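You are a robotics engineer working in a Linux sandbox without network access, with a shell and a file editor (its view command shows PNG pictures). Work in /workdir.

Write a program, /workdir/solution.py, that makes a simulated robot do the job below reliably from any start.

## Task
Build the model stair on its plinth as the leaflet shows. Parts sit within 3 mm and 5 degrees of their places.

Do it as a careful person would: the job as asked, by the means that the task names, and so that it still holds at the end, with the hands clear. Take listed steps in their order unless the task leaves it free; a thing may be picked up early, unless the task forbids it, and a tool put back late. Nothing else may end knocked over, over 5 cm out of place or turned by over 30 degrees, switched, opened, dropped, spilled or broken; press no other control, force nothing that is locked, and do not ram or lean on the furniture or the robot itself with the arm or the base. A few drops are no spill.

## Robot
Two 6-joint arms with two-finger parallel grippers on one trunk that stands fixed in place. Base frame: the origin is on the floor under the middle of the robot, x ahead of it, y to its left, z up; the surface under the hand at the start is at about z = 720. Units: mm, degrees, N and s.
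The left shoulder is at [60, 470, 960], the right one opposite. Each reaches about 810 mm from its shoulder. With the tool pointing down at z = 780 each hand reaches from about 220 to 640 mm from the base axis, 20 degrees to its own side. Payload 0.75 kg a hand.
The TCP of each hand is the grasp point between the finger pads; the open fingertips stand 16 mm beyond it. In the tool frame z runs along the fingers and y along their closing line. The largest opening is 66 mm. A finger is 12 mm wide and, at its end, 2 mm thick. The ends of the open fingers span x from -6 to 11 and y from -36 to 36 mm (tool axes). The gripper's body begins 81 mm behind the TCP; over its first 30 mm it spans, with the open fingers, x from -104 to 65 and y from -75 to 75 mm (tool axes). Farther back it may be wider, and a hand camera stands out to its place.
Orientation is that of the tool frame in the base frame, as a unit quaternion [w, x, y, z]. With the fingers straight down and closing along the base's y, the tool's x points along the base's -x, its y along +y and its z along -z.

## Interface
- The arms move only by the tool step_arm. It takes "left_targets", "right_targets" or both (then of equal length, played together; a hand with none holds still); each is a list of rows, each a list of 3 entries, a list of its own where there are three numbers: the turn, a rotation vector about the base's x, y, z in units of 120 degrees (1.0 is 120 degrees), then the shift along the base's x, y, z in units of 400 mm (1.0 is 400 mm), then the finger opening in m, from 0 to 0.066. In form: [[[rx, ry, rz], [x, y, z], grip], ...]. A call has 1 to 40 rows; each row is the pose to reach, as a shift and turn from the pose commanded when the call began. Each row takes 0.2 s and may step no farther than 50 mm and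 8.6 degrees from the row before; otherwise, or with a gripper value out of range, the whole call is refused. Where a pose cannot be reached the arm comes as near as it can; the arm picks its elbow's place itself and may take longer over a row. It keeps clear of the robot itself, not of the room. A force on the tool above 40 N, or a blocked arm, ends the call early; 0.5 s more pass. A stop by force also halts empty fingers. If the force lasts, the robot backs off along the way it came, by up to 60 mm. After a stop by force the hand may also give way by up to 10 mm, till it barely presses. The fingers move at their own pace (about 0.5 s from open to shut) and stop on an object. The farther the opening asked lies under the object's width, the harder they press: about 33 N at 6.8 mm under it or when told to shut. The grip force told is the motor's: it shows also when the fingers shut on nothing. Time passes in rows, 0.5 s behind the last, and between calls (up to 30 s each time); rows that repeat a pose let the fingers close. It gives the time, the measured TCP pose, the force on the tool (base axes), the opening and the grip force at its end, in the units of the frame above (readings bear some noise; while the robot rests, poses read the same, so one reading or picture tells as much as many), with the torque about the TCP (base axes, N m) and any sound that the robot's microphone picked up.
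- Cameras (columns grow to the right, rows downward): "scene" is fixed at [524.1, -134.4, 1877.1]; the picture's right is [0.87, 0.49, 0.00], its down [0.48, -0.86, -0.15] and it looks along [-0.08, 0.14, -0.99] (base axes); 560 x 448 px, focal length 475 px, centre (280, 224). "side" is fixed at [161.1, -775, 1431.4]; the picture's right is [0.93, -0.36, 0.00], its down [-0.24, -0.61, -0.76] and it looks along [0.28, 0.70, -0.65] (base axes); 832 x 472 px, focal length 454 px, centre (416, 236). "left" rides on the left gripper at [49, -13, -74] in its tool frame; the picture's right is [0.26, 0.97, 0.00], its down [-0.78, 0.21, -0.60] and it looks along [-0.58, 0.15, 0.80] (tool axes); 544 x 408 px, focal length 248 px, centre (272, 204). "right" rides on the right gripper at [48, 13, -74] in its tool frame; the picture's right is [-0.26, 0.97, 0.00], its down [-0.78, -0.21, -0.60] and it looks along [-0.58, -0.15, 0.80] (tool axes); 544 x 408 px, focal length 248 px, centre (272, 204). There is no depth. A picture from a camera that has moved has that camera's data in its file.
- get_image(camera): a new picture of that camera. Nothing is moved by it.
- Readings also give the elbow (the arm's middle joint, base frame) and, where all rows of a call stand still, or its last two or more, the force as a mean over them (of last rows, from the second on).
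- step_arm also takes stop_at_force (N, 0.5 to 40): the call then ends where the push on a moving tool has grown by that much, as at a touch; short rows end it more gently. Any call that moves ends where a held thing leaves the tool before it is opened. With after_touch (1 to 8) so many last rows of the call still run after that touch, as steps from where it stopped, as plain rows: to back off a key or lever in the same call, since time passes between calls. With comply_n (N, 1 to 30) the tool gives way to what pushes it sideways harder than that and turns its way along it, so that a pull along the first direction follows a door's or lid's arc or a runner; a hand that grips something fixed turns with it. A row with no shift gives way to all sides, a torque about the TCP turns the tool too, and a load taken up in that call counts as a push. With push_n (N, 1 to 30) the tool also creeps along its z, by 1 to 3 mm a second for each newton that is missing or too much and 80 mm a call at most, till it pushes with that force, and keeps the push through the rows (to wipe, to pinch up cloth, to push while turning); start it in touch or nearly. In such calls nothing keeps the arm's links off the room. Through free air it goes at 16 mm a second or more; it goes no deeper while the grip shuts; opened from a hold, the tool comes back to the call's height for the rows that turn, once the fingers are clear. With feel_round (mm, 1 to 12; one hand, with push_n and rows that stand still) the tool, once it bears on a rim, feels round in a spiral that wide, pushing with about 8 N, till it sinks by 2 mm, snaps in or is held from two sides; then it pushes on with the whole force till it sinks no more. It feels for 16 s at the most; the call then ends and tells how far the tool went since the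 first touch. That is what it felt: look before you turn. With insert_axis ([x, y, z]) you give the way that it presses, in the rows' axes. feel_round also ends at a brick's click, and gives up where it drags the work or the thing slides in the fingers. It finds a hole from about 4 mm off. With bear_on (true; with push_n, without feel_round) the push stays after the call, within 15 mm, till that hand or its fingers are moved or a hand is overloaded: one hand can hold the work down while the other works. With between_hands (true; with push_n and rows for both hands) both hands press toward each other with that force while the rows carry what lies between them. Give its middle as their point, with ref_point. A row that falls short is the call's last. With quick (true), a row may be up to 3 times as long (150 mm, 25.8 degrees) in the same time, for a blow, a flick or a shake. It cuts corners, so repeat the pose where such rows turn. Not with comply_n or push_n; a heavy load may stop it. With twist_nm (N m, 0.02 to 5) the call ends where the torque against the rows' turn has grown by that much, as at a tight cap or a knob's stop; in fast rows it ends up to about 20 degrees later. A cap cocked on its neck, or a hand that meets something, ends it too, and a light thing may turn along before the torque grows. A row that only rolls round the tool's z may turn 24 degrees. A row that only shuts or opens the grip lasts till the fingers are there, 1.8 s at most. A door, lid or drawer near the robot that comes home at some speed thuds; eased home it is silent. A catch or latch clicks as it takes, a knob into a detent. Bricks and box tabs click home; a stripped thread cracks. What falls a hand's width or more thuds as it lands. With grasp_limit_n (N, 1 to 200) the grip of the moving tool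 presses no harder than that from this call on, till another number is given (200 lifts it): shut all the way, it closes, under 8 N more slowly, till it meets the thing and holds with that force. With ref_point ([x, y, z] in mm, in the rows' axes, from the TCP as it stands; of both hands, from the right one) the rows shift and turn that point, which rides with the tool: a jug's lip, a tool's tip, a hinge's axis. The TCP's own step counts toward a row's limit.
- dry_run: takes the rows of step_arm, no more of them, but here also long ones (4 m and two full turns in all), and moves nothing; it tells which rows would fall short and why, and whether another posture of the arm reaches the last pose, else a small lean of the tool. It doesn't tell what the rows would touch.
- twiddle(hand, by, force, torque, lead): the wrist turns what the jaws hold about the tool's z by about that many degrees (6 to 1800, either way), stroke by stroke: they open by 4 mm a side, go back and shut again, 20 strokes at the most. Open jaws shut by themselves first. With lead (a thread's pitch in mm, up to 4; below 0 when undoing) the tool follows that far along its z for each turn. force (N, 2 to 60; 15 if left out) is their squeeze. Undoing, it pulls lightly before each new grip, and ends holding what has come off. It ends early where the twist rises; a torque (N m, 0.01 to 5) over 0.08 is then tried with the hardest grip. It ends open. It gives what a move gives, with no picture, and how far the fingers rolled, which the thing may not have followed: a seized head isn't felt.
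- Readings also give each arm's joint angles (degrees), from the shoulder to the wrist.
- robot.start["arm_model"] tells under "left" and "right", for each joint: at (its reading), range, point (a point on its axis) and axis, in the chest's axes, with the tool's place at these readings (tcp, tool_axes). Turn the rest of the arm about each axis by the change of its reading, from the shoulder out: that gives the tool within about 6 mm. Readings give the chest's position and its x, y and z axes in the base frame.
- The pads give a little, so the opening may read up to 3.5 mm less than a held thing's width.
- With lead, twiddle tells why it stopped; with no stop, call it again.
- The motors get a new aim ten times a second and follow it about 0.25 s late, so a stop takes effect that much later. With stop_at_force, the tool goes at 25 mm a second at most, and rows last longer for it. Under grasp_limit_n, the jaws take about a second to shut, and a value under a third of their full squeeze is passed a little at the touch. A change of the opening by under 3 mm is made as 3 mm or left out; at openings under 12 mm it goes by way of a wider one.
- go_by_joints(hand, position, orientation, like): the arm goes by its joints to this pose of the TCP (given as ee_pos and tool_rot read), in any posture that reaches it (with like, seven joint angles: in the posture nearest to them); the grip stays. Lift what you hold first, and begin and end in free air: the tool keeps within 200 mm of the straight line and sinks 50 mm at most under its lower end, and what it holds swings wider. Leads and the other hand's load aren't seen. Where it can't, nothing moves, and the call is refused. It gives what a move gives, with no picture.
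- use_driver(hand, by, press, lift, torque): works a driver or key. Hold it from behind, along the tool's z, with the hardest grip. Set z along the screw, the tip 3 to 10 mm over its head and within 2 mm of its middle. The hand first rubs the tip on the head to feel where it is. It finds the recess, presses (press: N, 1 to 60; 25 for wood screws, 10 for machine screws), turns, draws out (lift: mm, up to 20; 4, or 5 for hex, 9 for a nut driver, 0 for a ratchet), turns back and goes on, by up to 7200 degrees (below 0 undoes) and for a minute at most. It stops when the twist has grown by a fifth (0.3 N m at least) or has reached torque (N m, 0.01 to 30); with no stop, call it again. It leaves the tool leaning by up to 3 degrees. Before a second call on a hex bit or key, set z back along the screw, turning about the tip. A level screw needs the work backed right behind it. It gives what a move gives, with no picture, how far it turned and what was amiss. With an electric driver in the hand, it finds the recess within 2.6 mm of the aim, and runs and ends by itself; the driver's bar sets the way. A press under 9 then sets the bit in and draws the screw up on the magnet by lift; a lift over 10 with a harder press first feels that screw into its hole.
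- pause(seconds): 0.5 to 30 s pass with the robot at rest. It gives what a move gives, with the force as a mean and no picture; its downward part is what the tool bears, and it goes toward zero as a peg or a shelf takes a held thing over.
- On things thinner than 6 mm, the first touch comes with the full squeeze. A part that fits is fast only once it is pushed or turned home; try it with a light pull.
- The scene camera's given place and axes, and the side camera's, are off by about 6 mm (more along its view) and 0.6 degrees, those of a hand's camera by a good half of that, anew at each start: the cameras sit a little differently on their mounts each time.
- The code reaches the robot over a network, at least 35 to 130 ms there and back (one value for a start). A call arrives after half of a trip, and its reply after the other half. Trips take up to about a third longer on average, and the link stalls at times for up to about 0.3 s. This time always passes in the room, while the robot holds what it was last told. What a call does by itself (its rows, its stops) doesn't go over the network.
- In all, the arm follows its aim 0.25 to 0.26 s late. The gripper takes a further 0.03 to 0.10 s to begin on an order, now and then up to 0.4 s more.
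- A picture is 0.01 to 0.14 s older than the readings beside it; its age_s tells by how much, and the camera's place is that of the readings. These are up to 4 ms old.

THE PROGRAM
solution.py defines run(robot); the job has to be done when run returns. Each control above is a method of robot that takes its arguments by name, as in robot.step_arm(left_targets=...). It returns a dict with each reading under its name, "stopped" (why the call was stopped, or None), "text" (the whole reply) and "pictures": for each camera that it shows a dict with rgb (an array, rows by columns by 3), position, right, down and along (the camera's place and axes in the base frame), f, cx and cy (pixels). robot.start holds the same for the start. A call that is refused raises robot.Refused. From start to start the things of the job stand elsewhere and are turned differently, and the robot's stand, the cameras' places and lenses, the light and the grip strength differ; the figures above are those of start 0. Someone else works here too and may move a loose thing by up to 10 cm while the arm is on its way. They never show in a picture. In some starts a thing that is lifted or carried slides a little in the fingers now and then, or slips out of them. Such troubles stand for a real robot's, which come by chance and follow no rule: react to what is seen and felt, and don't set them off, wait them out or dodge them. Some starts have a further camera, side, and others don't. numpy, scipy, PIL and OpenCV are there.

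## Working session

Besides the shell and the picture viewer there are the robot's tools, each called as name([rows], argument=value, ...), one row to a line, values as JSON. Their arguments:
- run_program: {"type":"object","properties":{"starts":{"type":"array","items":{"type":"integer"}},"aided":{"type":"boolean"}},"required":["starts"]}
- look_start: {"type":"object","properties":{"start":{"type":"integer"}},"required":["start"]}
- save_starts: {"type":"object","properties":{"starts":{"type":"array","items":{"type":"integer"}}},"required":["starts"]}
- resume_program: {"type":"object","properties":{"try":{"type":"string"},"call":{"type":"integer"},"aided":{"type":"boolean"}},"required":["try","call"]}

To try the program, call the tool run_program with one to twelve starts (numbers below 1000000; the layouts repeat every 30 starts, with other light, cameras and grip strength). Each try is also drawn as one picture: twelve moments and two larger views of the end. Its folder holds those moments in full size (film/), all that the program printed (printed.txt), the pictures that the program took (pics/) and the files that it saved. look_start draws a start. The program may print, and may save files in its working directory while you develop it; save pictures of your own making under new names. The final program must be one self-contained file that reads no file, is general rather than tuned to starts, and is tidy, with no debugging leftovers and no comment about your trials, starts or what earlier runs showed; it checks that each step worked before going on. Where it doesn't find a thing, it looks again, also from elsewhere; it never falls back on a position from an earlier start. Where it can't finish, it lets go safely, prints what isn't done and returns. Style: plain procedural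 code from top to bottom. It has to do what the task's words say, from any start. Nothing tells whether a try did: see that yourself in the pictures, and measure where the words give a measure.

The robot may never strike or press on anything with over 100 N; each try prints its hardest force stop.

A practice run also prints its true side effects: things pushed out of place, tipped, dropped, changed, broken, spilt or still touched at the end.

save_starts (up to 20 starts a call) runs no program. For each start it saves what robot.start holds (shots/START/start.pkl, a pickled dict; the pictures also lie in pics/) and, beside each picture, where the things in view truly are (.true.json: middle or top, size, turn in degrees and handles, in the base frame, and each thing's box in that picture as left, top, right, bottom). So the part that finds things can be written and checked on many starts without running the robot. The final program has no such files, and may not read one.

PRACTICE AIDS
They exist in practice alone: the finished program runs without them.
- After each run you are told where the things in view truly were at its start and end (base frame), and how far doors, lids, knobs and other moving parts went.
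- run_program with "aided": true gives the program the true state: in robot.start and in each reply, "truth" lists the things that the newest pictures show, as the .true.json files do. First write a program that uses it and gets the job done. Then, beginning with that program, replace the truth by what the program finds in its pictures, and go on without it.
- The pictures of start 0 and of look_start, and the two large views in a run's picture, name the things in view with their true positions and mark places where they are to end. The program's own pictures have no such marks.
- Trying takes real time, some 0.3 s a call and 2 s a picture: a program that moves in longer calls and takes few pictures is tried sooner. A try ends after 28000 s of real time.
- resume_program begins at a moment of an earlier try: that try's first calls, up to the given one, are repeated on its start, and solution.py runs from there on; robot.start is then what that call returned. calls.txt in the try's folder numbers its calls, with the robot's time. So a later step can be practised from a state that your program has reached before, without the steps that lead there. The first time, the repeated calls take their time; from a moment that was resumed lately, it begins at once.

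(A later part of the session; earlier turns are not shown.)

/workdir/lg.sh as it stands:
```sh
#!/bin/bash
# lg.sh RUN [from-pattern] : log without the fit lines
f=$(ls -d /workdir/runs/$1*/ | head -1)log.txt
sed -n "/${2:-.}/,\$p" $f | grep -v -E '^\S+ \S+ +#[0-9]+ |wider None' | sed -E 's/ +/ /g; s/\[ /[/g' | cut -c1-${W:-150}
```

```bash
cd /workdir; cat src/e_plan.py
```

```text
# ---------------------------------------------------------------- planning

PARK = np.array([0, -45, 130, 0, 80, 0.0])
STAND = shape(blocks([(-400, 187, -650, 650, 700, 835)] + [(-20, 140, y - 80, y + 80, 835, 900) for y in (-470, 470)],
                     BLACK), step=200)
BACK_OFF = (12, 28, 50)


def pose_of(world, part):
    return part['T'] if part['holder'] is None else tool(world['arms'][part['holder']]) @ part['T']


def other_arm(world, arm):
    return world['arms']['left' if arm['name'] == 'right' else 'right']


def things(world, but=None):
    """The bodies in the room other than the arms, what they hold, and the part but."""
    loose = [part for part in world['parts'] if part is not but and part['holder'] is None and part['T'] is not None]
    return world['fixed'] + world['furniture'] + [(part['kind']['form'], part['T']) for part in loose]


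def laden_bodies(world, arm):
    return arm_bodies(arm) + ([(arm['held']['kind']['form'], pose_of(world, arm['held']))] if arm['held'] else [])


def room_at(arm, q, opening, bodies, load=None, enough=30.0):
    """How far the arm keeps from bodies at each of the joint angles q; load is points in the tool frame."""
    T, (upper, fore) = tool_at(arm, q), limbs_at(arm, q)
    groups = [(carry(T, finger_points(opening)), 0), (carry(T, PALM_SKINS[arm['name']]), 5), (carry(fore, FORE_SKIN), 10),
              (carry(upper, UPPER_SKIN[UPPER_SKIN[:, 2] > 120]), 10)] + ([] if load is None else [(carry(T, load), 0)])
    least = np.full(len(q), float(enough))
    for points, radius in groups:
        live = least > -5
        if live.any():
            least[live] = np.minimum(least[live], room(points[live], radius, bodies, enough))
    return least


def load_of(arm):
    return carry(arm['held']['T'], arm['held']['kind']['skin']) if arm['held'] else None


def inland(points):
    """How far points lie within the bench's edges."""
    return np.minimum(points - BENCH_TOP['low'], BENCH_TOP['high'] - points)[..., :2].min(-1)


def route(world, arm, goal, berth):
    """Joint angles that lead to goal and keep a load over the bench, or None; berth (up to 1) is how widely they avoid things."""
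    bodies, load = things(world) + laden_bodies(world, other_arm(world, arm)), load_of(arm)
    ends = np.array([arm['q'], goal])
    spots, tight = tool_at(arm, ends), room_at(arm, ends, arm['width'], bodies, load)
    nodes = [ends] + [joints_for(arm, frame(up * EZ) @ spots @ frame(-back * EZ))
                      for up, back in ((35, 0), (0, 45), (80, 0), (50, 50), (150, 0), (150, 30), (0, 120), (230, 60))]
    mixed = ends[0] + CHANCE.uniform(-0.1, 1.1, (150, 6)) * (ends[1] - ends[0])
    nodes = np.vstack(nodes + [mixed + CHANCE.normal((0, -22, 0, 0, 0, 0), (12, 16, 20, 20, 18, 20), (150, 6)), PARK])
    nodes = nodes[(leeway(nodes) > 0) | (np.arange(len(nodes)) < 2)]

    def clear(q):
        T = tool_at(arm, q)
        far = size(T[:, None, :3, 3] - spots[:, :3, 3])
        over_bench = True if load is None else inland(carry(T, load.mean(0))) > min(inland(carry(spots, load.mean(0))).min() - 10, 80)
        return over_bench & (room_at(arm, q, arm['width'], bodies, load) > np.minimum((tight - 1.5 + 0.22 * berth * far).min(1), 8 + 14 * berth))

    lengths, checked = size((nodes[:, None] - nodes) * LEVERS) + 60, set()
    for attempt in range(300):
        before, way = dijkstra(lengths, indices=0, return_predecessors=True)[1], [1]
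        while way[0] > 0:
            way.insert(0, before[way[0]])
        if way[0] < 0:
            return None
        for a, b in zip(way, way[1:]):
            if (a, b) not in checked:
                line = np.linspace(nodes[a], nodes[b], int(lengths[a, b] / 16) + 2)[1:]
                if not (clear(line[::-4]).all() and clear(line).all()):
                    lengths[a, b] = lengths[b, a] = np.inf
                    lengths[:, [a, b]] += 25
                    break
                checked.add((a, b))
        else:
            return nodes[way[1:]]
        if attempt == 0:
            lengths[2 + np.flatnonzero(~clear(nodes[2:]))] = np.inf


def opening_for(width, slack):
    return np.clip(width + slack, 14, WIDEST)


def stance_costs(world, arm, part, grasps, widths, poses, slack, leniency=0):
    """For each grasp, the cost of holding the part through poses and of coming and going with open fingers at the last.

    With leniency the fingers may come that much nearer to things than they should."""
    bodies, held = things(world, part), poses[-1] @ grasps
    frames = [held] + [held @ frame(-back * EZ) for back in BACK_OFF[::-1]] + [pose @ grasps for pose in poses[:-1]]
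    q = joints_for(arm, np.array(frames))
    free = leeway(q).min(0)
    live = np.flatnonzero((free > -leniency) & (np.abs(q - q[0]).max((0, 2)) < 45))
    least = np.full(len(grasps), 8.0)
    for k in range(len(q)):
        if len(live):
            opening = opening_for(widths[live], slack) if k <= len(BACK_OFF) else widths[live] + 2
            least[live] = np.minimum(least[live], room_at(arm, q[k, live], opening, bodies, enough=8.0))
            live = live[least[live] > 0.8 - leniency]
    upward = (held @ arm['mount'])[:, 2, 2]
    costs = np.full(len(grasps), np.inf)
    tight = 4 / np.maximum(least, 1) + 3 * np.maximum(1 - least, 0) - 0.5
    costs[live] = (tight + np.maximum(10 - free, 0) / 6 + 2 * np.maximum(upward + 0.55, 0))[live]
    return costs


def way_out(world, part):
    """Poses through which a part is lifted from where it stands, the highest first."""
    rises = np.array([70, 50, 35, 25])
    free = room(carry(frame(np.outer(rises, EZ)) @ part['T'], part['kind']['skin']), 0, things(world, part), 14)
    top = rises[np.flatnonzero(free >= free.max() - 1)[-1]]
    return [frame(rise * EZ) @ part['T'] for rise in (top, 12, 0)]


def by_family(kind, costs):
    """For each grasp the least cost among those that the part's symmetry makes the same, and which of them has it."""
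    table = costs.reshape(-1, kind['families'])
    best = table.argmin(0) * kind['families'] + np.arange(kind['families'])
    return np.tile(table.min(0), len(table)), np.tile(best, len(table))


def place_costs(world, arm, part, grasps, widths, leniency=0):
    """For each grasp the cost of setting the part into its place, and the way that is best for it."""
    table = [extra + stance_costs(world, arm, part, grasps, widths, [part['place'] @ pose for pose in poses], 7, leniency)
             for extra, poses in part['kind']['ways']]
    hidden = np.clip(1 - carry(inverse(grasps), part['kind']['feet'][0])[:, 0] / 15, 0, 1)
    propped = part['kind']['dropped'] * np.abs(grasps[:, 2, 1])
    return np.min(table, 0) + 3.5 * part['kind']['slim'] * hidden + 30 * propped, np.argmin(table, 0)


def pick_costs(world, arm, part, leniency):
    """For each grasp the cost of picking the part up with it, and how the hand comes at the part for that.

    A narrow part that lies awkwardly is taken with the hand leaning over; the fingers tip it straight as they shut."""
    kind, poses = part['kind'], way_out(world, part)
    up, table, reaches = (part['T'] @ kind['grasps'])[:, 2, :3], [], []
    for lean in (0, 11, -11, 22, -22):
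        if lean == 0 or (not part['racked'] and np.min(table) > 2 + abs(lean) / 4):
            reaches.append(kind['grasps'] @ motion(np.c_[up * kind['widths'][:, None] * abs(lean) / 120, lean * np.cross(EY, up)], PINCH))
            costs = stance_costs(world, arm, part, reaches[-1], kind['widths'], poses, 10 - 1.7 * leniency, leniency)
            table.append(costs + kind['costs'] + abs(lean) / 4 * (1 + (kind['widths'] / 40) ** 4))
    return np.min(table, 0), np.array(reaches)[np.argmin(table, 0), np.arange(len(up))]


def easiest_pick(world, part, leniency):
    """The hold with which a part is most easily picked up, and its cost."""
    arms, kind = list(world['arms'].values()), part['kind']
    costs, reaches = map(np.array, zip(*(pick_costs(world, arm, part, leniency) for arm in arms)))
    side, best = np.unravel_index(costs.argmin(), costs.shape)
    return (arms[side], kind['grasps'][best], kind['widths'][best], reaches[side, best], None), costs.min()


def rough_apart(grasps, widths):
    """A guess at how far the two hands keep from each other, for each left grasp and each right one."""
    radii, balls = np.array([3, 7, 15] * 2 + [24, 24, 24, 28, 15, 30]), []
    for T, width in zip(grasps, widths):
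        finger = np.array([(3, 3, 13), (2, 7, -4), (0, 16, -38)]) + np.multiply.outer(width, EY / 2)[:, None]
        palm = np.tile([(0, -52, -97), (0, 0, -97), (0, 52, -97), (-85, 0, -115), (55, 0, -81), (0, 0, -160)], (len(T), 1, 1))
        balls.append(carry(T, np.concatenate([finger, finger * (1, -1, 1), palm], 1)).astype(np.float32))
    return np.min([cdist(balls[0][:, i], balls[1][:, j]) - radii[i] - radii[j] for i in range(12) for j in range(12)], 0)


def hands_apart(first, second):
    """How far two hands keep from each other when one of them comes or goes; each is (arm, grasp, width)."""
    least = 14
    for (arm, grasp, width), (other, take, span) in ((first, second), (second, first)):
        T = take @ frame(np.outer((0, 10, 20, 35, 50), -EZ))
        hand = hand_bodies(arm['name'], grasp, width)
        for points, radius in ((finger_points(span), 0), (finger_points(opening_for(span, 12)), 0), (PALM_SKINS[other['name']], 8)):
            least = min(least, room(carry(T, points), radius, hand, 14).min())
    return least


def meeting(world, giver, taker, part, grasp, take):
    """A pose of the part, low over the bench, at which one hand can pass it to the other; or None."""
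    count = 6000
    spots = CHANCE.uniform((-190, -130, 60), (20, 130, 330), (count, 3)) + world['base'][1, 3] * EY
    poses = frame(spots, any_turns(count)) @ frame(-part['kind']['middle'])
    q = np.array([joints_for(arm, poses @ T @ frame(-back * EZ)) for arm, T in ((giver, grasp), (taker, take))
                  for back in (0, BACK_OFF[-1])])
    free = leeway(q).min(0) - 2 * np.maximum(np.abs(q[::2] - q[1::2]).max((0, 2)) - 25, 0)
    costs = np.maximum(20 - free, 0) / 6 + spots[:, 2] / 60 + size((q[0] - giver['q']) * LEVERS) / 600
    costs += 2 * np.maximum((poses @ take @ taker['mount'])[:, 2, 2] + 0.4, 0)
    best = [k for k in np.argsort(costs) if free[k] > 3][:60]
    if not best:
        return None
    bodies, skin = things(world, part), carry(inverse(grasp), part['kind']['skin'])
    least = np.min([room_at(arm, q[k, best], WIDEST, bodies, skin if k == 0 else None)
                    for k, arm in enumerate((giver, giver, taker, taker))], 0)
    for k in np.array(best)[least > 25]:
        limbs = arm_bodies(dict(giver, q=q[0, k]))[3:]
        if room_at(taker, q[2:, k], WIDEST, limbs).min() > 15 and room_at(
                giver, q[:2, k], WIDEST, arm_bodies(dict(taker, q=q[2, k]))[3:]).min() > 15:
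            return poses[k]


def plan(world, part, leniency=0, whim=0):
    """The cheapest chain of holds that takes a part to its place, and its cost.

    A hold is (arm, grasp, width, how the hand comes at the part, the part's pose if it is handed over); a part that is in
    a hand already begins with that. Whim is added to the costs at random, so that a new try goes about it differently."""
    kind, holds, firsts, lasts = part['kind'], [], [], []
    grasps, widths, count = kind['grasps'], kind['widths'], len(kind['grasps'])
    for arm in world['arms'].values():
        last = by_family(kind, place_costs(world, arm, part, grasps, widths, leniency)[0])[0] + kind['costs']
        first, reaches = np.full(count, np.inf), grasps
        if not part['holder']:
            costs, reaches = pick_costs(world, arm, part, leniency)
            costs += CHANCE.uniform(0, whim, count)
            best = by_family(kind, costs)[1]
            first[best] = costs[best]
        chosen = [np.argsort(first + last)[:5], CHANCE.permutation(count)[:120]]
        chosen += [np.argsort(costs + CHANCE.uniform(0, 4, count))[:min(200, (costs < np.inf).sum())] for costs in (first, last)]
        chosen = np.unique(np.concatenate(chosen))
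        holds.append([(arm, grasps[k], widths[k], kind['costs'][k], reaches[k]) for k in chosen])
        firsts, lasts = firsts + list(first[chosen]), lasts + list(last[chosen])
        if arm['held'] is part:
            own = kind['turns'] @ inverse(part['T'])
            holds[-1].append((arm, own[0], part['width'], 0, None))
            firsts.append(0)
            lasts.append(place_costs(world, arm, part, own, np.full(len(own), part['width']), leniency + 2)[0].min())
    apart = rough_apart(*([np.array([hold[k] for hold in side]) for side in holds] for k in (1, 2)))
    lefts, holds = len(holds[0]), holds[0] + holds[1]
    lengths, meetings = np.full((len(holds) + 2,) * 2, np.inf), {}
    lengths[:lefts, lefts:-2] = np.where(apart > 3, 5 + 20 / np.clip(apart, 3, 25), np.inf)
    lengths[:-2, :-2] = np.minimum(lengths, lengths.T)[:-2, :-2] + CHANCE.uniform(0, whim, len(holds)) + [hold[3] for hold in holds]
    lengths[-2, :-2], lengths[:-2, -1] = np.add(firsts, 0.01), np.add(lasts, 0.01)
    for _ in range(120):
        costs, before = dijkstra(lengths, indices=len(holds), return_predecessors=True)
        if costs[-1] == np.inf:
            break
        chain = [before[-1]]
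        while before[chain[0]] < len(holds):
            chain.insert(0, before[chain[0]])
        for a, b in zip(chain, chain[1:]):
            if (a, b) not in meetings:
                fits = hands_apart(holds[a][:3], holds[b][:3]) > 3
                meetings[a, b] = meeting(world, holds[a][0], holds[b][0], part, holds[a][1], holds[b][1]) if fits else None
            if meetings[a, b] is None:
                lengths[a] += 0.1
                lengths[:, b] += 0.1
                lengths[a, b] = np.inf
                break
        else:
            passes = [holds[b][:3] + (holds[b][1], meetings[a, b]) for a, b in zip(chain, chain[1:])]
            return [holds[chain[0]][:3] + (holds[chain[0]][4], None)] + passes, costs[-1]
    return None, np.inf


def resting_place(world, part):
    """A free and handy spot on the bench where the held part can be laid down, aslant if the hand needs that; or None."""
    arm, kind, count = world['arms'][part['holder']], part['kind'], 5000
    spots, grasp = CHANCE.uniform((-215, -400, 0), (-90, 400, 0), (count, 3)), inverse(part['T'])
    rests = CHANCE.choice(kind['rests'], count) @ CHANCE.choice(kind['turns'], count)
    tilts = CHANCE.choice((0, 0, 0, 15, 30, 45, 60), (count, 1))
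    stances = frame(R=turn(tilts * unit(np.cross(EZ, (rests @ grasp)[:, :3, 2])))) @ rests
    tips = carry(grasp, corners_of(-2, 9, -part['width'] / 2 - 6, part['width'] / 2 + 6, 16, 16))
    spots[:, 2] = -carry(stances, np.vstack([kind['form']['corners'], tips]))[..., 2].min(1)
    poses = frame(spots) @ spin(EZ, CHANCE.uniform(0, 360, count)) @ stances
    falls = tilts[:, 0] / 6 + carry(poses - rests, kind['middle'])[:, 2] / 4
    keep = np.flatnonzero(leeway(joints_for(arm, poses @ grasp)) > 0)[:1000]
    if len(keep):
        poses, skins = poses[keep], carry(poses[keep], kind['skin'][::3])
        free = np.minimum(room(skins, 0, [body for body in things(world) if body[0] is not BENCH_TOP], 60), inland(skins).min(1))
        costs = stance_costs(world, arm, part, np.tile(grasp, (len(poses), 1, 1)), np.full(len(poses), part['width']),
                             [frame(40 * EZ) @ poses, poses], 8, 2)
        costs += 150 / np.maximum(free, 0.01) + np.abs(poses[:, 1, 3] - world['base'][1, 3]) / 150
        costs += falls[keep] + 2 * (poses[:, 2, 2] < 0.9)
        if costs.min() < 60:
            return poses[costs.argmin()]


def viewpoints(world, arm, points, reach, part=None, crosswise=(), more=()):
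    """Joint angles from which the arm's camera has a good view of points, the best first.

    The part does not count as hiding them; the view should run across the lines from crosswise; more are further bodies."""
    count, middle = 5000, points.mean(0)
    azimuth, slant, roll, far = CHANCE.uniform((0, 12, 0, reach[0]), (360, 72, 360, reach[1]), (count, 4)).T
    cameras = frame(middle) @ spin(EZ, azimuth) @ spin(EY, 180 - slant) @ spin(EZ, roll) @ frame(np.outer(far, -EZ)) @ spin(EX, -20)
    q, eyes = joints_for(arm, cameras @ inverse(arm['mount'])), cameras[:, :3, 3]
    costs = np.maximum(12 - leeway(q), 0) / 8 + size((q - arm['q']) * LEVERS) / 1500 + far / 100 + np.abs(slant - 45) / 60
    for spot in crosswise:
        costs += 3 * (unit(eyes - middle) @ unit(spot - middle)) ** 2
    best = np.flatnonzero(leeway(q) > 2)
    ranked, best = best[np.argsort(costs[best] + CHANCE.uniform(0, 1.5, len(best)))], best[:0]
    other = other_arm(world, arm)
    around, solid = things(world, part) + arm_bodies(other) + list(more), things(world) + laden_bodies(world, other) + list(more)
    for first in range(0, len(ranked), 160):
        if len(best) < 30:
            batch = ranked[first:first + 160]
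            best = np.r_[best, batch[room_at(arm, q[batch], WIDEST, solid) > 24]][:60]
    for k in best:
        seen = (points - eyes[k]) @ cameras[k, :3, :3]
        hidden = cast(around + hand_bodies(arm['name'], cameras[k] @ inverse(arm['mount']), WIDEST)[:2], eyes[k], points - eyes[k])
        shown = (np.abs(seen[:, :2]) < seen[:, 2:] * (1, 0.75)).all(1) & (hidden[0] > 1 - 2 / seen[:, 2])
        costs[k] += 6 * (1 - shown.mean())
    return list(q[best[np.argsort(costs[best])]])
```

```bash
cd /workdir; cat src/a_geom.py src/d_see.py
```

```text
"""Builds the model stair with two arms, guided by the hand cameras. Lengths are in mm, angles in degrees."""
import os; os.environ["OMP_NUM_THREADS"] = os.environ["OPENBLAS_NUM_THREADS"] = "1"  #D
import cv2
import numpy as np
from scipy.linalg import block_diag
from scipy.sparse.csgraph import dijkstra
from scipy.spatial import ConvexHull
from scipy.spatial.distance import cdist
from scipy.spatial.transform import Rotation

# ---------------------------------------------------------------- rigid frames

EX, EY, EZ = np.eye(3)
CHANCE = np.random.default_rng(0)
CROSS = np.cross(np.eye(3), np.eye(3)[:, None]).reshape(3, 9)


def turn(vector):
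    K = (np.radians(vector) @ CROSS).reshape(np.shape(vector) + (3,))
    angle = np.radians(size(vector))[..., None, None] + 1e-12
    return np.eye(3) + np.sin(angle) / angle * K + 2 * (np.sin(angle / 2) / angle) ** 2 * (K @ K)


def turn_of(R):
    R = R[..., :3, :3]
    return np.degrees(Rotation.from_matrix(R.reshape(-1, 3, 3)).as_rotvec()).reshape(R.shape[:-1])


def frame(p=(0, 0, 0), R=np.eye(3)):
    p = np.asarray(p, float)
    T = np.zeros(np.broadcast_shapes(p.shape[:-1], R.shape[:-2]) + (4, 4))
    T[..., :3, :3], T[..., :3, 3], T[..., 3, 3] = R, p, 1
    return T


def spin(axis, angle):
    return frame(R=turn(np.multiply.outer(angle, axis)))


def inverse(T):
    R = np.swapaxes(T[..., :3, :3], -1, -2)
    return frame(-(R @ T[..., :3, 3:])[..., 0], R)


def carry(T, points):
    points = np.asarray(points, float)
    if points.ndim == 1:
        return T[..., :3, :3] @ points + T[..., :3, 3]
    return points @ np.swapaxes(T[..., :3, :3], -1, -2) + T[..., None, :3, 3]


def motion(x, pivot=np.zeros(3)):
    """The rigid motion that turns by x[3:] about pivot and shifts by x[:3]."""
    R = turn(x[..., 3:])
    return frame(pivot + x[..., :3] - R @ pivot, R)


def gap(A, B, pivot=None):
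    """The shift and turn, about pivot (B's origin if left out), that take frame B to frame A."""
    pivot = B[:3, 3] if pivot is None else pivot
    M = A @ inverse(B)
    return np.concatenate([carry(M, pivot) - pivot, turn_of(M)], -1)


def any_turns(count):
    return Rotation.from_quat(CHANCE.normal(size=(count, 4))).as_matrix()


def unit(v):
    return v / (np.linalg.norm(v, axis=-1, keepdims=True) + 1e-12)


def size(v):
    return np.linalg.norm(v, axis=-1)


def variances(*deviations):
    return np.diag(np.square(np.array(deviations, float)))


# ---------------------------------------------------------------- solid shapes and their edges

BENCH, WHITE, OAK, WALNUT, BOARD, HOLE, BLACK, PAPER = range(8)


def hull(corners, stuff):
    """A convex piece from its corners: its bounding planes and its edges."""
    corners = np.array(corners, float)
    planes = ConvexHull(corners).equations
    planes = planes[np.unique(np.round(planes, 4) + 0.0, axis=0, return_index=True)[1]]
    on = np.abs(corners @ planes[:, :3].T + planes[:, 3]) < 0.02
    edges = [(corners[i], corners[j]) for i in range(len(corners)) for j in range(i) if (on[i] & on[j]).sum() > 1]
    return dict(planes=planes, edges=edges, stuff=stuff, corners=corners)


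def corners_of(x0, x1, y0, y1, z0, z1):
    return [(x, y, z) for x in (x0, x1) for y in (y0, y1) for z in {z0, z1}]


def blocks(boxes, stuff, cuts=()):
    """Convex pieces that fill boxes (x0, x1, y0, y1, z0, z1) less the boxes in cuts."""
    boxes = [np.reshape(b, (3, 2)).astype(float) for b in boxes]
    for cut in cuts:
        cut, kept = np.reshape(cut, (3, 2)), []
        for b in boxes:
            if (np.minimum(b[:, 1], cut[:, 1]) - np.maximum(b[:, 0], cut[:, 0]) < 1e-6).any():
                kept.append(b)
                continue
            for axis in (2, 1, 0):
                for side, sign in ((0, 1), (1, -1)):
                    if sign * (cut[axis, side] - b[axis, side]) > 1e-6:
                        kept.append(b.copy())
                        kept[-1][axis, 1 - side] = b[axis, side] = cut[axis, side]
        boxes = kept
    return [hull(corners_of(*b.ravel()), stuff) for b in boxes]


def thinned(points, spacing):
    """The indices of one point from each occupied cell of a grid."""
    return np.sort(np.unique(np.round(points / spacing + 0.13), axis=0, return_index=True)[1])


def bore(x, y, z, radius):
    """Points and tangents round the mouth of an upright hole."""
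    return [(x + radius * np.cos(a), y + radius * np.sin(a), z, -np.sin(a), np.cos(a), 0) for a in np.arange(12) * np.pi / 6]


def shape(pieces, lathes=(), holes=(), step=2.5):
    """A thing's shape. Lathes are upright: (x, y, [(z, radius), ...], stuff). Holes are given by their level mouths."""
    edges = [edge for piece in pieces for edge in piece['edges']]
    pieces, rounds = list(pieces), []
    ring = [(np.cos(a), np.sin(a)) for a in np.arange(8) * np.pi / 4]
    for x, y, profile, stuff in lathes:
        for (z0, r0), (z1, r1) in zip(profile, profile[1:]):
            if z1 > z0:
                pieces.append(hull([(x + 0.96 * r * c, y + 0.96 * r * s, z) for z, r in ((z0, r0), (z1, r1))
                                    for c, s in ring], stuff))
                n = max(1, round(np.hypot(z1 - z0, r1 - r0) / step))
                rounds += [(x, y, z0 + (z1 - z0) * t, r0 + (r1 - r0) * t, (r1 - r0) / (z1 - z0), stuff)
                           for t in (np.arange(n) + 0.5) / n]
    count = max(len(p['planes']) for p in pieces)
    planes = np.array([np.vstack([p['planes']] + [p['planes'][:1]] * (count - len(p['planes']))) for p in pieces])
    lows, highs = (np.array([end(p['corners'], 0) for p in pieces]) for end in (np.min, np.max))
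    form = dict(planes=planes, stuff=np.array([p['stuff'] for p in pieces]), lows=lows, highs=highs, low=lows.min(0),
                high=highs.max(0), rounds=np.reshape(rounds, (-1, 6)), corners=np.vstack([p['corners'] for p in pieces]),
                step=step)
    points, tangents = [np.zeros((0, 3))], [np.zeros((0, 3))]
    for a, b in edges:
        n = max(1, round(size(b - a) / step))
        points.append(a + np.outer((np.arange(n) + 0.5) / n, b - a))
        tangents.append(np.tile(unit(b - a), (n, 1)))
    points, tangents = np.vstack(points), np.vstack(tangents)
    u = unit(np.cross(tangents, [0.31, 0.57, 0.76]))
    v = np.cross(tangents, u)
    filled = sum((depth_in(form, points + 0.1 * (u * np.cos(a) + v * np.sin(a))) > 0).astype(int)
                 for a in np.arange(16) * np.pi / 8 + 0.1)
    keep = np.flatnonzero((filled > 0) & (filled < 16) & (filled != 8))
    keep = keep[thinned(points[keep], step / 2)]
    rims = np.reshape(holes, (-1, 6))
    form.update(points=np.vstack([points[keep], rims[:, :3]]), tangents=np.vstack([tangents[keep], rims[:, 3:]]),
                rim=np.arange(len(keep) + len(rims)) >= len(keep))
    return form


def heights_over(form, points):
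    """How far each point (in the shape's frame) lies outside the farthest plane of each piece."""
    planes = form['planes']
    return ((points @ planes[..., :3].reshape(-1, 3).T).reshape(len(points), *planes.shape[:2]) + planes[..., 3]).max(2)


def depth_in(form, points):
    return -heights_over(form, points).min(1)


def skin_of(form, spacing):
    """Points that stand for a shape when it is moved among others."""
    axes = [np.linspace(a, b, int((b - a) / (2 * spacing)) + 2) for a, b in zip(form['low'], form['high'])]
    inner = np.stack(np.meshgrid(*axes), -1).reshape(-1, 3)
    points = np.vstack([form['corners'], form['points'], form['rounds'][:, :3], inner[depth_in(form, inner) > -0.1]])
    return points[thinned(points, spacing)]


def room(balls, radii, bodies, enough=30.0):
    """For each set of balls (set by ball by 3) its least distance from the bodies, up to enough."""
    points, radii = balls.reshape(-1, 3), np.broadcast_to(radii, balls.shape[:-1]).ravel()
    least, near_each = np.full(len(points), float(enough)), radii + enough
    low, high = (points - near_each[:, None]).min(0), (points + near_each[:, None]).max(0)
    for form, T in bodies:
        middle, half = carry(T, (form['low'] + form['high']) / 2), np.abs(T[:3, :3]) @ (form['high'] - form['low']) / 2
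        if (middle - half > high).any() or (middle + half < low).any():
            continue
        near = np.flatnonzero(np.abs(points[:, 1] - middle[1]) < half[1] + near_each)
        for axis in (0, 2):
            near = near[np.abs(points[near, axis] - middle[axis]) < half[axis] + near_each[near]]
        local = (points[near] - T[:3, 3]) @ T[:3, :3]
        rough = size(np.maximum(np.maximum(form['low'] - local, local - form['high']), 0)) - radii[near]
        keep = rough < np.maximum(least.reshape(len(balls), -1).min(1)[near // balls.shape[1]], 0)
        near, local = near[keep], local[keep]
        if len(near):
            boxed = size(np.maximum(np.maximum(form['lows'] - local[:, None], local[:, None] - form['highs']), 0))
            apart = np.maximum(heights_over(form, local), np.where(boxed > 0, boxed, -99)).min(1)
            least[near] = np.minimum(least[near], apart - radii[near])
    return least.reshape(len(balls), -1).min(1)


def cast(bodies, origin, rays):
    """Where rays from origin first meet a body: the multiple of each ray, the stuff and the face's normal."""
    reach, stuff, normal = np.full(len(rays), 1e6), np.full(len(rays), BENCH), np.tile(EZ, (len(rays), 1))
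    for form, T in bodies:
        o, d = (origin - T[:3, 3]) @ T[:3, :3], rays @ T[:3, :3] + 1e-9
        a, b = (form['low'] - o) / d, (form['high'] - o) / d
        near = np.flatnonzero(np.maximum(np.minimum(a, b).max(1), 0) < np.minimum(np.maximum(a, b).min(1), reach))
        if not len(near):
            continue
        planes = form['planes']
        slope = (d[near] @ planes[..., :3].reshape(-1, 3).T).reshape(len(near), *planes.shape[:2])
        t = -(planes[..., :3] @ o + planes[..., 3]) / slope
        entries = np.where(slope < 0, t, -1e9)
        enter = entries.max(2)
        enter[(enter > np.where(slope > 0, t, 1e9).min(2)) | (enter < 0)] = 1e7
        piece, rows = enter.argmin(1), np.arange(len(near))
        first = enter[rows, piece] < reach[near]
        rows, piece, near = rows[first], piece[first], near[first]
        reach[near], stuff[near] = enter[rows, piece], form['stuff'][piece]
        normal[near] = planes[piece, entries[rows, piece].argmax(1), :3] @ T[:3, :3].T
    return reach, stuff, normal
# ---------------------------------------------------------------- matching shapes to pictures

# Brightness and redness (red less blue) of each stuff's upturned face.
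TONES = np.array([(125, 3), (215, 0), (125, 90), (72, 42), (130, 50), (35, 12), (35, 0), (200, 0)], float)
REDNESS_WEIGHT = 1.3


def view_of(picture, camera):
    """A picture made ready for matching; camera is its believed frame."""
    rgb = picture['rgb'].astype(np.float32)
    tones = np.dstack([rgb.mean(2), REDNESS_WEIGHT * (rgb[..., 0] - rgb[..., 2])])
    return dict(rgb=picture['rgb'], tones=cv2.GaussianBlur(tones, (0, 0), 0.6), T=camera, f=picture['f'],
                centre=np.array([picture['cx'], picture['cy']]) - 0.5, extent=np.array(rgb.shape[1::-1]))


def project(view, points):
    q = (points - view['T'][:3, 3]) @ view['T'][:3, :3]
    depth = np.maximum(q[..., 2], 1e-3)
    return q[..., :2] / depth[..., None] * view['f'] + view['centre'], depth


def rays_of(view, pixels):
    flat = (np.asarray(pixels, float) - view['centre']) / view['f']
    return np.concatenate([flat, np.ones(flat.shape[:-1] + (1,))], -1) @ view['T'][:3, :3].T


def outline(form, T, eye):
    """Points and tangents on a body's edges and, as seen from eye, on the outlines of its round pieces."""
    x, y, z, r, slope, stuff = form['rounds'].T
    o = carry(inverse(T), eye)
    cosine = (r + slope * (o[2] - z)) / (np.hypot(o[0] - x, o[1] - y) + 1e-9)
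    points, tangents = [form['points']], [form['tangents']]
    inner, side = [np.where(form['rim'], HOLE, -1)], [np.cross(EZ, form['tangents'])]
    for sign in (1, -1):
        angle = np.arctan2(o[1] - y, o[0] - x) + sign * np.arccos(np.clip(cosine, -1, 1))
        c, s, seen = np.cos(angle), np.sin(angle), np.abs(cosine) < 0.97
        points.append(np.c_[x + r * c, y + r * s, z][seen])
        tangents.append(unit(np.c_[slope * c, slope * s, np.ones(len(c))])[seen])
        inner.append(stuff[seen].astype(int))
        side.append(unit(np.c_[-c, -s, slope])[seen])
    R = T[:3, :3].T
    return carry(T, np.vstack(points)), np.vstack(tangents) @ R, np.concatenate(inner), np.vstack(side) @ R


def sight(view, wanted, others, screens=(), spacing=4.0, limit=1000):
    """The edges of the wanted bodies that the view should show, each with the change of tone expected across it.

    Others may hide them; screens are bodies known only roughly, near which nothing is taken."""
    eye, bodies = view['T'][:3, 3], list(wanted) + list(others)
    points, tangents, inner, side = map(np.concatenate, zip(*(outline(form, T, eye) for form, T in wanted)))
    pixels, depth = project(view, points)
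    along = project(view, points + 0.5 * tangents)[0] - pixels
    inside = (pixels > 5).all(1) & (pixels < view['extent'] - 6).all(1)
    keep = np.flatnonzero((depth > 25) & inside & (size(along) * depth > 0.125 * view['f']))
    keep = keep[thinned(np.c_[pixels[keep], spacing * np.abs(unit(along[keep])), depth[keep]], spacing)]
    keep = keep[cast(bodies, eye, points[keep] - eye)[0] > 1 - 0.35 / depth[keep]]
    keep = keep[np.linspace(0, len(keep) - 1, min(len(keep), 2 * limit)).astype(int)]
    for offset in ((0, 0), (5, 0), (-5, 0), (0, 5), (0, -5)) if screens else ():
        keep = keep[cast(screens, eye, rays_of(view, pixels[keep] + offset))[0] > depth[keep] + 12]
    points, tangents, inner, side, pixels, depth = (a[keep] for a in (points, tangents, inner, side, pixels, depth))
    across = unit(along[keep])[:, ::-1] * [-1, 1]
    inward = np.sign(((project(view, points + 0.3 * side)[0] - pixels) * across).sum(1))
    sides = []
    for sign in (-1, 1):
        reach, stuff, normal = cast(bodies + list(screens), eye, rays_of(view, pixels + sign * 0.7 * across))
        own = (inner >= 0) & (inward == sign)
        stuff[own], normal[own], reach[own] = inner[own], EX, depth[own]
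        sides.append((stuff, normal, TONES[stuff] * (0.68 + 0.32 * np.maximum(normal[:, 2:], -0.5)), reach))
    (stuff_a, normal_a, tone_a, reach_a), (stuff_b, normal_b, tone_b, reach_b) = sides
    change = (tone_b - tone_a) * [1, REDNESS_WEIGHT]
    sure = (stuff_a != stuff_b) & (size(change) > 0.15 * (tone_a[:, 0] + tone_b[:, 0]))
    change = np.where(sure[:, None], change, (tone_a + tone_b) * [1, REDNESS_WEIGHT])
    keep = (stuff_a != stuff_b) | ((normal_a * normal_b).sum(1) < 0.9) | (np.abs(reach_b - reach_a) > 0.03 * depth)
    keep = np.flatnonzero(keep)
    keep = keep[thinned(np.c_[pixels[keep], spacing * np.abs(across[keep]), spacing * sure[keep]], spacing)]
    keep = keep[np.linspace(0, len(keep) - 1, min(len(keep), limit)).astype(int)]
    return dict(view=view, points=points[keep], tangents=tangents[keep], across=across[keep], sure=sure[keep],
                change=unit(change[keep]), weight=np.where(sure[keep], 1, 0.25), rim=inner[keep] == HOLE)


def some(edges, keep):
    return {key: value if key == 'view' else value[keep] for key, value in edges.items()}


def strength_of(edges, steps):
    """How well changes of tone (edge by place by tone) agree with those expected: 0 to 1, and the contrast.

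    Where both sides are of one stuff, only the brightness may change, either way."""
    bright, red = edges['change'].T[..., None]
    along, astray = steps[..., 0] * bright + steps[..., 1] * red, np.abs(steps[..., 1] * bright - steps[..., 0] * red)
    agree = np.maximum(np.where(edges['sure'][:, None], along, np.abs(along) - 1.5 * astray), 0)
    return agree ** 2 / (agree ** 2 + 0.12 ** 2), agree


def cross_sections(edges, M, reach):
    """The picture sampled across each edge once moved by M: pixels, directions, offsets, match and contrast."""
    view, points = edges['view'], carry(M, edges['points'])
    pixels = project(view, points)[0]
    along = unit(project(view, points + 0.5 * edges['tangents'] @ M[:3, :3].T)[0] - pixels)
    across = along[:, ::-1] * [-1, 1]
    offsets = np.arange(-reach - 1, reach + 1.01, 0.5)
    tones = 0
    for slide in (-1.3, 0, 1.3):
        at = (pixels[:, None] + offsets[:, None] * across[:, None] + slide * along[:, None]).astype(np.float32)
        tones = tones + cv2.remap(view['tones'], at, None, cv2.INTER_LINEAR, borderMode=cv2.BORDER_REPLICATE) / 3
    level = cv2.blur(tones[..., 0], (13, 1), borderType=cv2.BORDER_REPLICATE)[:, 2:-2, None]
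    return (pixels, across, offsets[2:-2], *strength_of(edges, (tones[:, 4:] - tones[:, :-4]) / (level + 25)))


def peaks_of(offsets, match, contrast):
    """The local maxima of each cross-section: their exact offsets and their match (0 elsewhere)."""
    before, here, after = contrast[:, :-2], contrast[:, 1:-1], contrast[:, 2:]
    peak = (here > before) & (here >= after)
    shift = np.where(peak, 0.25 * (before - after) / np.minimum(before - 2 * here + after, -1e-9), 0)
    return offsets[1:-1] + shift, np.where(peak, match[:, 1:-1], 0)


def slopes_of(view, points, across, pivot):
    """How far points move along across (pixels) for each mm of shift and each degree of turn about pivot."""
    R = view['T'][:3, :3]
    q = (points - view['T'][:3, 3]) @ R
    q[:, 2] = np.maximum(q[:, 2], 5)
    pull = np.c_[across, -(across * q[:, :2]).sum(1) / q[:, 2]] * (view['f'] / q[:, 2:]) @ R.T
    return np.c_[pull, np.radians(np.cross(points - pivot, pull))]


def settle(sets, pivot, spread, start=np.zeros(6), widths=(2.0, 1.3, 0.8), mean=np.zeros(6)):
    """The rigid motion of the edges in sets that fits their pictures best.

    spread is the covariance of that motion's shift and turn about pivot, beforehand, about mean.
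    Gives the shift and turn, their covariance, and how well the edges match: 0 to 1."""
    x, belief, trust = start, np.linalg.inv(spread), np.concatenate([edges['weight'] for edges in sets])
    for width in widths:
        M, lines = motion(x, pivot), []
        for edges in sets:
            _, across, offsets, match, contrast = cross_sections(edges, M, np.ceil(2.5 * width + 1))
            slopes = slopes_of(edges['view'], carry(M, edges['points']), across, pivot + x[:3])
            lines.append((slopes, *peaks_of(offsets, match, contrast)))
        slopes, places, match = map(np.concatenate, zip(*lines))
        step = np.zeros(6)
        for _ in range(4):
            near = match * np.exp(-0.5 * ((places - (slopes @ step)[:, None]) / width) ** 2)
            weight = near.sum(1)
            aim = (near * places).sum(1) / (weight + 1e-9)
            weight = weight / (weight + 0.3) * trust ** min(0.7 * width, 2) / (2 * width) ** 2
            total = belief + slopes.T @ (slopes * weight[:, None])
            step = np.linalg.solve(total, slopes.T @ (weight * aim) - belief @ (x - mean))
        x = np.r_[x[:3] + step[:3], turn_of(turn(step[3:]) @ turn(x[3:]))]
    return x, np.linalg.inv(total), near.max(1) @ trust / np.where(trust < 1, trust / 2, trust).sum()


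def scan(edges, pivot, trials, blur):
    """A rough match, summed over the edges, for each of their trial shifts and turns."""
    view, total, scores = edges['view'], edges['weight'].sum(), []
    edges = some(edges, np.sort(np.argsort(np.arange(len(edges['weight'])) * 0.618 % 1 / edges['weight'])[:250]))
    soft = cv2.GaussianBlur(view['tones'], (0, 0), blur)
    field = np.dstack([cv2.Sobel(soft, -1, 1, 0), cv2.Sobel(soft, -1, 0, 1)]) * (0.2 * blur) / (soft[..., :1] + 25)
    for chunk in np.array_split(trials, len(trials) // 400 + 1):
        M = motion(chunk, pivot)
        pixels = project(view, carry(M, edges['points']))[0]
        along = unit(project(view, carry(M, edges['points'] + 0.5 * edges['tangents']))[0] - pixels)
        at = sampled(field, pixels)
        steps = at[..., 2:] * along[..., :1] - at[..., :2] * along[..., 1:]
        scores.append(np.average(strength_of(edges, steps.transpose(1, 0, 2))[0], 0, edges['weight']))
    return total * np.concatenate(scores)


def distinct_best(scores, places, apart, count):
    """The indices of the highest scores among sets of points that lie that far from each other."""
    scores, best = scores.copy(), []
    for _ in range(count):
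        best.append(scores.argmax())
        scores[size(places - places[best[-1]]).mean(1) < apart] -= 1e4
    return best


def seek(sets, pivot, spread, trials=None):
    """settle, where the edges may lie too far from their places for that alone: from the best of many trial motions."""
    root = np.linalg.cholesky(spread).T
    few = [(edges['view'], edges['points'][::len(edges['points']) // 12 + 1]) for edges in sets]
    span = np.sqrt(((spots_of(few, pivot, 0.1 * root) - spots_of(few, pivot, np.zeros(6))) ** 2).sum((0, 2)).mean()) * 10
    if span < 1.5:
        return settle(sets, pivot, spread)
    if trials is None:
        trials = CHANCE.normal(size=(int(min(3000, 30 * span ** 2)), 6)) @ root * 1.25
    for blur, count, width in ((min(5, 1 + span / 5), 24, 0.3), (min(3, 1 + span / 10), 10, 0.12), (1.5, 4, 0)):
        best = distinct_best(sum(scan(edges, pivot, trials, blur) for edges in sets), spots_of(few, pivot, trials), 1.5 * blur, count)
        near = CHANCE.normal(size=(int(np.clip(5 * span, 12, 70)), 1, 6)) @ root * width * min(1, 25 / span)
        starts, trials = trials[best], np.vstack([trials[best], (trials[best] + near).reshape(-1, 6)])
    results = [settle(sets, pivot, spread, start, (4.0, 3.0, 2.0, 1.3, 0.8)) for start in [np.zeros(6), *starts]]
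    total = sum(edges['weight'].sum() for edges in sets)
    return max(results + [settle(sets, pivot, spread)], key=lambda r: total * r[2] - r[0] @ np.linalg.solve(spread, r[0]))


def spots_of(few, pivot, x):
    return np.concatenate([project(view, carry(motion(x, pivot), points))[0] for view, points in few], -2)


def sampled(field, pixels):
    return cv2.remap(field, np.clip(pixels, -9, 9999).astype(np.float32), None, cv2.INTER_LINEAR)


def grid(*spans):
    """Trial motions: every combination of six (half range, step) spans; 0 for one that stays fixed."""
    axes = [np.arange(-(s[0] // s[1]), s[0] // s[1] + 1) * s[1] if s else [0.0] for s in spans]
    return np.stack(np.meshgrid(*axes, indexing='ij'), -1).reshape(-1, 6)
```

```bash
cd /workdir; cat r.sh f.sh; ls runs | tail -5; ls runs/038*; grep -n "lower" runs/038*21*/log.txt | sed -n 1,400p | grep -n "" | awk 'NR>0' | tail -60 | cut -c1-200
```

```text
#!/bin/bash
# r.sh RUN from to : recovery log
sed -n "/STATE $2/,/STATE ${3:-xx}/p" /workdir/runs/$1*/log.txt | grep -E "${P:-INJECT|LOST|inspect|afar|PLAN|PUT|GIVEN|SET DOWN|AMISS|RESEAT|STOP|closed 0|in hand}" | sed 's/array//g; s/  */ /g; s/^\[\([0-9]*\) [0-9|]*\]/\1/; s/\. / /g; s/\.\]/]/g; s/\.,/,/g; s/\[ /[/g; s/ F \[.*//' | sed -E "${T:-s/TRUE.*//}" | cut -c1-${W:-150}
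#!/bin/bash
# f.sh RUN from to
W=${W:-150} /workdir/lg.sh $1 "STATE $2" | grep -v -E "${X:-travel|seen|closed|sweep|wider|in hand}" | sed "/STATE ${3:-xx}/q" | sed 's/^\[\([0-9]*\) [0-9|]*\]/\1/; s/ F \[.*//'
037_start18
037_start19
037_start20
038_start21
038_start22
runs/038_start21:
calls.txt
dbg
film
film.png
log.txt
pics
printed.txt
solution.py
st
trace.pkl
vw

runs/038_start22:
calls.txt
dbg
film
film.png
log.txt
pics
printed.txt
solution.py
st
trace.pkl
vw
1:13:[6 11|11] survey lower cap [0.41 0.41 0.4  0.39 0.2 ] (array([-182.  , -197.7 ,    0.12]), array([ 0.01, -0.  , 66.47]))
2:73:[48 140|67]   lower 0 6.42 0.89 h 7.2 off [-0.43 -0.34  7.    0.13  0.05  0.05] F [-4.8, -4.9, -1.2]
3:76:[51 143|69]   lower 0 0.2 0.88 h 3.15 off [-0.04  0.16  3.13  0.01  0.04  0.14] F [-2.5, -2.9, -0.3]
4:79:[54 145|72]   lower 0 -2 0.9 h 0.11 off [ 0.29 -0.04  0.    0.07  0.12  0.23] F [13.9, 16.7, 3.1]
5:118:[84 203|108]   lower 0 4.89 0.86 h 20.72 off [ 0.4  -0.66 12.09 -5.63  0.06  0.02] F [-9.4, -8.0, -1.6]
6:121:[87 205|111]   lower 0 -2 0.85 h 19.14 off [ 0.55 -0.17 10.92 -5.36  0.17  0.14] F [-14.5, -10.4, -0.3]
7:124:[90 208|114]   lower 1 -2 0.86 h 12.38 off [ 0.42 -0.23  6.26 -3.99  1.09  0.22] F [-13.3, -11.0, -2.1]
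8:161:[123 275|161]   lower 0 27.64 0.83 h 27.58 off [ 0.84  0.26 27.55  0.04 -0.05  0.01] F [1.4, -1.7, -1.2]
9:164:[126 277|164]   lower 0 20.58 0.85 h 20.09 off [ 0.37  0.05 20.06  0.1   0.05  0.23] F [2.8, -1.1, -2.0]
10:167:[129 280|166]   lower 0 12.09 0.86 h 11.81 off [ 0.63 -0.07 11.79  0.04  0.02  0.21] F [6.9, -4.0, -2.8]
11:170:[132 282|168]   lower 0 3.81 0.85 h 4.18 off [-0.04  0.12  4.12  0.15 -0.09  0.22] F [-1.5, 2.1, -1.9]
12:173:[135 284|171]   lower 0 -2 0.94 h 0.35 off [-0.06 -0.52  0.24 -0.07  0.16  0.24] F [0.2, -0.8, 1.6]
13:308:[232 578|399]   lower 0 27.82 0.85 h 27.86 off [-0.38  0.61 27.36  0.37  0.73  0.09] F [2.8, -2.5, -2.3]
14:311:[235 581|402]   lower 0 20.86 0.82 h 21.25 off [-0.38  0.02 20.93  0.18  0.47  0.09] F [1.8, -1.7, -1.7]
15:314:[238 583|404]   lower 0 13.25 0.87 h 12.35 off [ 1.12 -0.03 12.09  0.43  0.37 -0.09] F [4.4, -3.7, -1.3]
16:317:[241 586|407]   lower 0 4.35 0.8 h 4.48 off [0.62 0.3  4.38 0.11 0.16 0.03] F [2.9, -2.3, -1.3]
17:320:[244 588|409]   lower 0 -2 0.86 h -0.46 off [ 0.95  0.14 -0.53  0.2   0.11  0.04] F [3.0, -4.0, 0.7]
18:358:[276 651|453]   lower 0 25.65 0.77 h 27.17 off [ 0.19  0.18 26.6   0.1  -0.82  0.43] F [-7.0, 7.3, -1.8]
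19:361:[279 654|455]   lower 0 20.17 0.82 h 20.45 off [ 0.44  0.22 20.13  0.06 -0.47  0.27] F [-5.6, 6.8, -3.1]
20:364:[282 656|458]   lower 0 12.45 0.86 h 12.91 off [-0.11  0.82 12.68  0.16  0.33  0.25] F [1.7, -2.7, -1.6]
21:367:[285 658|461]   lower 0 4.91 0.83 h 4.71 off [ 0.21  0.41  4.69  0.24 -0.03 -0.19] F [3.7, -4.7, -1.6]
22:370:[288 661|463]   lower 0 -2 0.86 h 0.16 off [ 0.89  0.6  -0.07  0.09 -0.33  0.02] F [-8.6, 7.9, -1.9]
23:618:[460 1148|794]   lower 0 0 0.78 h 9.11 off [-0.73  0.85  9.05  0.03  0.08 -0.07] F [3.3, -3.3, -2.3]
24:621:[463 1150|796]   lower 0 0 0.75 h 9.97 off [-0.35  0.7   9.77  0.04  0.29  0.04] F [1.9, -1.9, -2.6]
25:624:[466 1152|798]   lower 0 0 0.77 h 10.44 off [ 0.08  0.17 10.37  0.08  0.13 -0.01] F [-1.4, 0.1, -1.8]
26:810:[636 1683|1155]   lower 0 0 0.83 h 9.38 off [-0.6   1.13  9.27  0.22  0.22  0.05] F [-2.1, 6.2, -0.1]
27:813:[639 1685|1158]   lower 0 0 0.84 h 11.99 off [ 1.47 -0.74 11.83 -0.12 -0.17  0.2 ] F [1.4, -4.8, 0.1]
28:816:[642 1687|1161]   lower 0 0 0.84 h 12.0 off [ 1.56 -0.6  11.81 -0.27 -0.18  0.01] F [2.8, -4.5, 0.4]
29:819:[645 1689|1163]   lower 0 0 0.85 h 8.64 off [-0.39  0.03  8.67  0.41 -0.08 -0.24] F [3.0, -5.2, -0.4]
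30:993:[758 2038|1431]   lower 0 0 0.77 h 10.73 off [ 1.51  2.03 10.68  0.33  0.17  0.19] F [-7.4, 8.8, -3.3]
31:996:[761 2040|1433]   lower 0 0 0.76 h 10.0 off [ 1.7   1.98 10.03  0.19  0.02  0.2 ] F [0.8, 1.0, -3.5]
32:999:[764 2042|1435]   lower 0 0 0.75 h 9.9 off [ 2.07  1.66  9.83  0.11 -0.13  0.54] F [5.3, -3.9, -2.3]
33:1002:[767 2044|1438]   lower 0 0 0.77 h 10.29 off [ 1.27  1.63 10.33  0.29  0.04  0.39] F [-5.7, 7.7, -2.2]
34:1005:[770 2047|1441]   lower 0 0 0.75 h 10.13 off [ 1.23  1.72 10.    0.12 -0.21  0.35] F [2.2, -1.1, -2.0]
35:1008:[773 2049|1443]   lower 0 0 0.75 h 10.23 off [ 1.32  1.64 10.17 -0.05 -0.07  0.15] F [4.4, -3.0, -1.0]
36:1011:[776 2051|1446]   lower 0 0 0.75 h 10.46 off [ 0.72  1.5  10.41  0.05  0.09  0.41] F [5.8, -4.2, 0.5]
37:1025:[786 2061|1455]   lower 0 0 0.77 h 10.56 off [-0.2  -0.81 10.55  0.29  0.09 -0.07] F [-0.5, 1.6, -2.8]
38:1338:[1053 2959|2135]   lower 0 12.96 0.67 h 13.56 off [-0.35  0.07 13.56 -0.32  0.14 -0.3 ] F [-0.2, -0.8, -1.0]
39:1341:[1056 2962|2138]   lower 0 6.56 0.69 h 5.28 off [ 0.04  0.3   5.28 -0.12 -0.05 -0.21] F [6.4, -0.8, -3.5]
40:1344:[1059 2964|2140]   lower 0 -2 0.67 h 0.07 off [-0.21  0.03  0.07 -0.31  0.15  0.09] F [-2.0, 1.8, 0.3]
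41:1428:[1122 3137|2263]   lower 0 12.6 0.68 h 14.34 off [ 1.09 -0.2  14.34 -0.27 -0.28 -0.08] F [0.9, 0.2, -0.9]
42:1431:[1125 3139|2266]   lower 0 7.34 0.69 h 14.3 off [ 2.67  0.04 14.29 -0.31 -0.97  0.07] F [4.0, 10.3, 1.8]
43:1448:[1135 3150|2280]   lower 0 11.81 0.68 h 13.88 off [ 0.81 -0.26 13.88 -0.21 -0.04 -0.09] F [4.5, 7.5, 0.4]
44:1451:[1138 3152|2282]   lower 0 6.88 0.72 h 8.11 off [-0.44 -0.19  8.11 -0.08  0.37 -0.14] F [-2.3, -5.9, -2.6]
45:1454:[1141 3154|2285]   lower 0 0.11 0.72 h -1.0 off [-0.24 -0.13 -1.   -0.25  0.28 -0.08] F [1.3, 1.3, -2.0]
```

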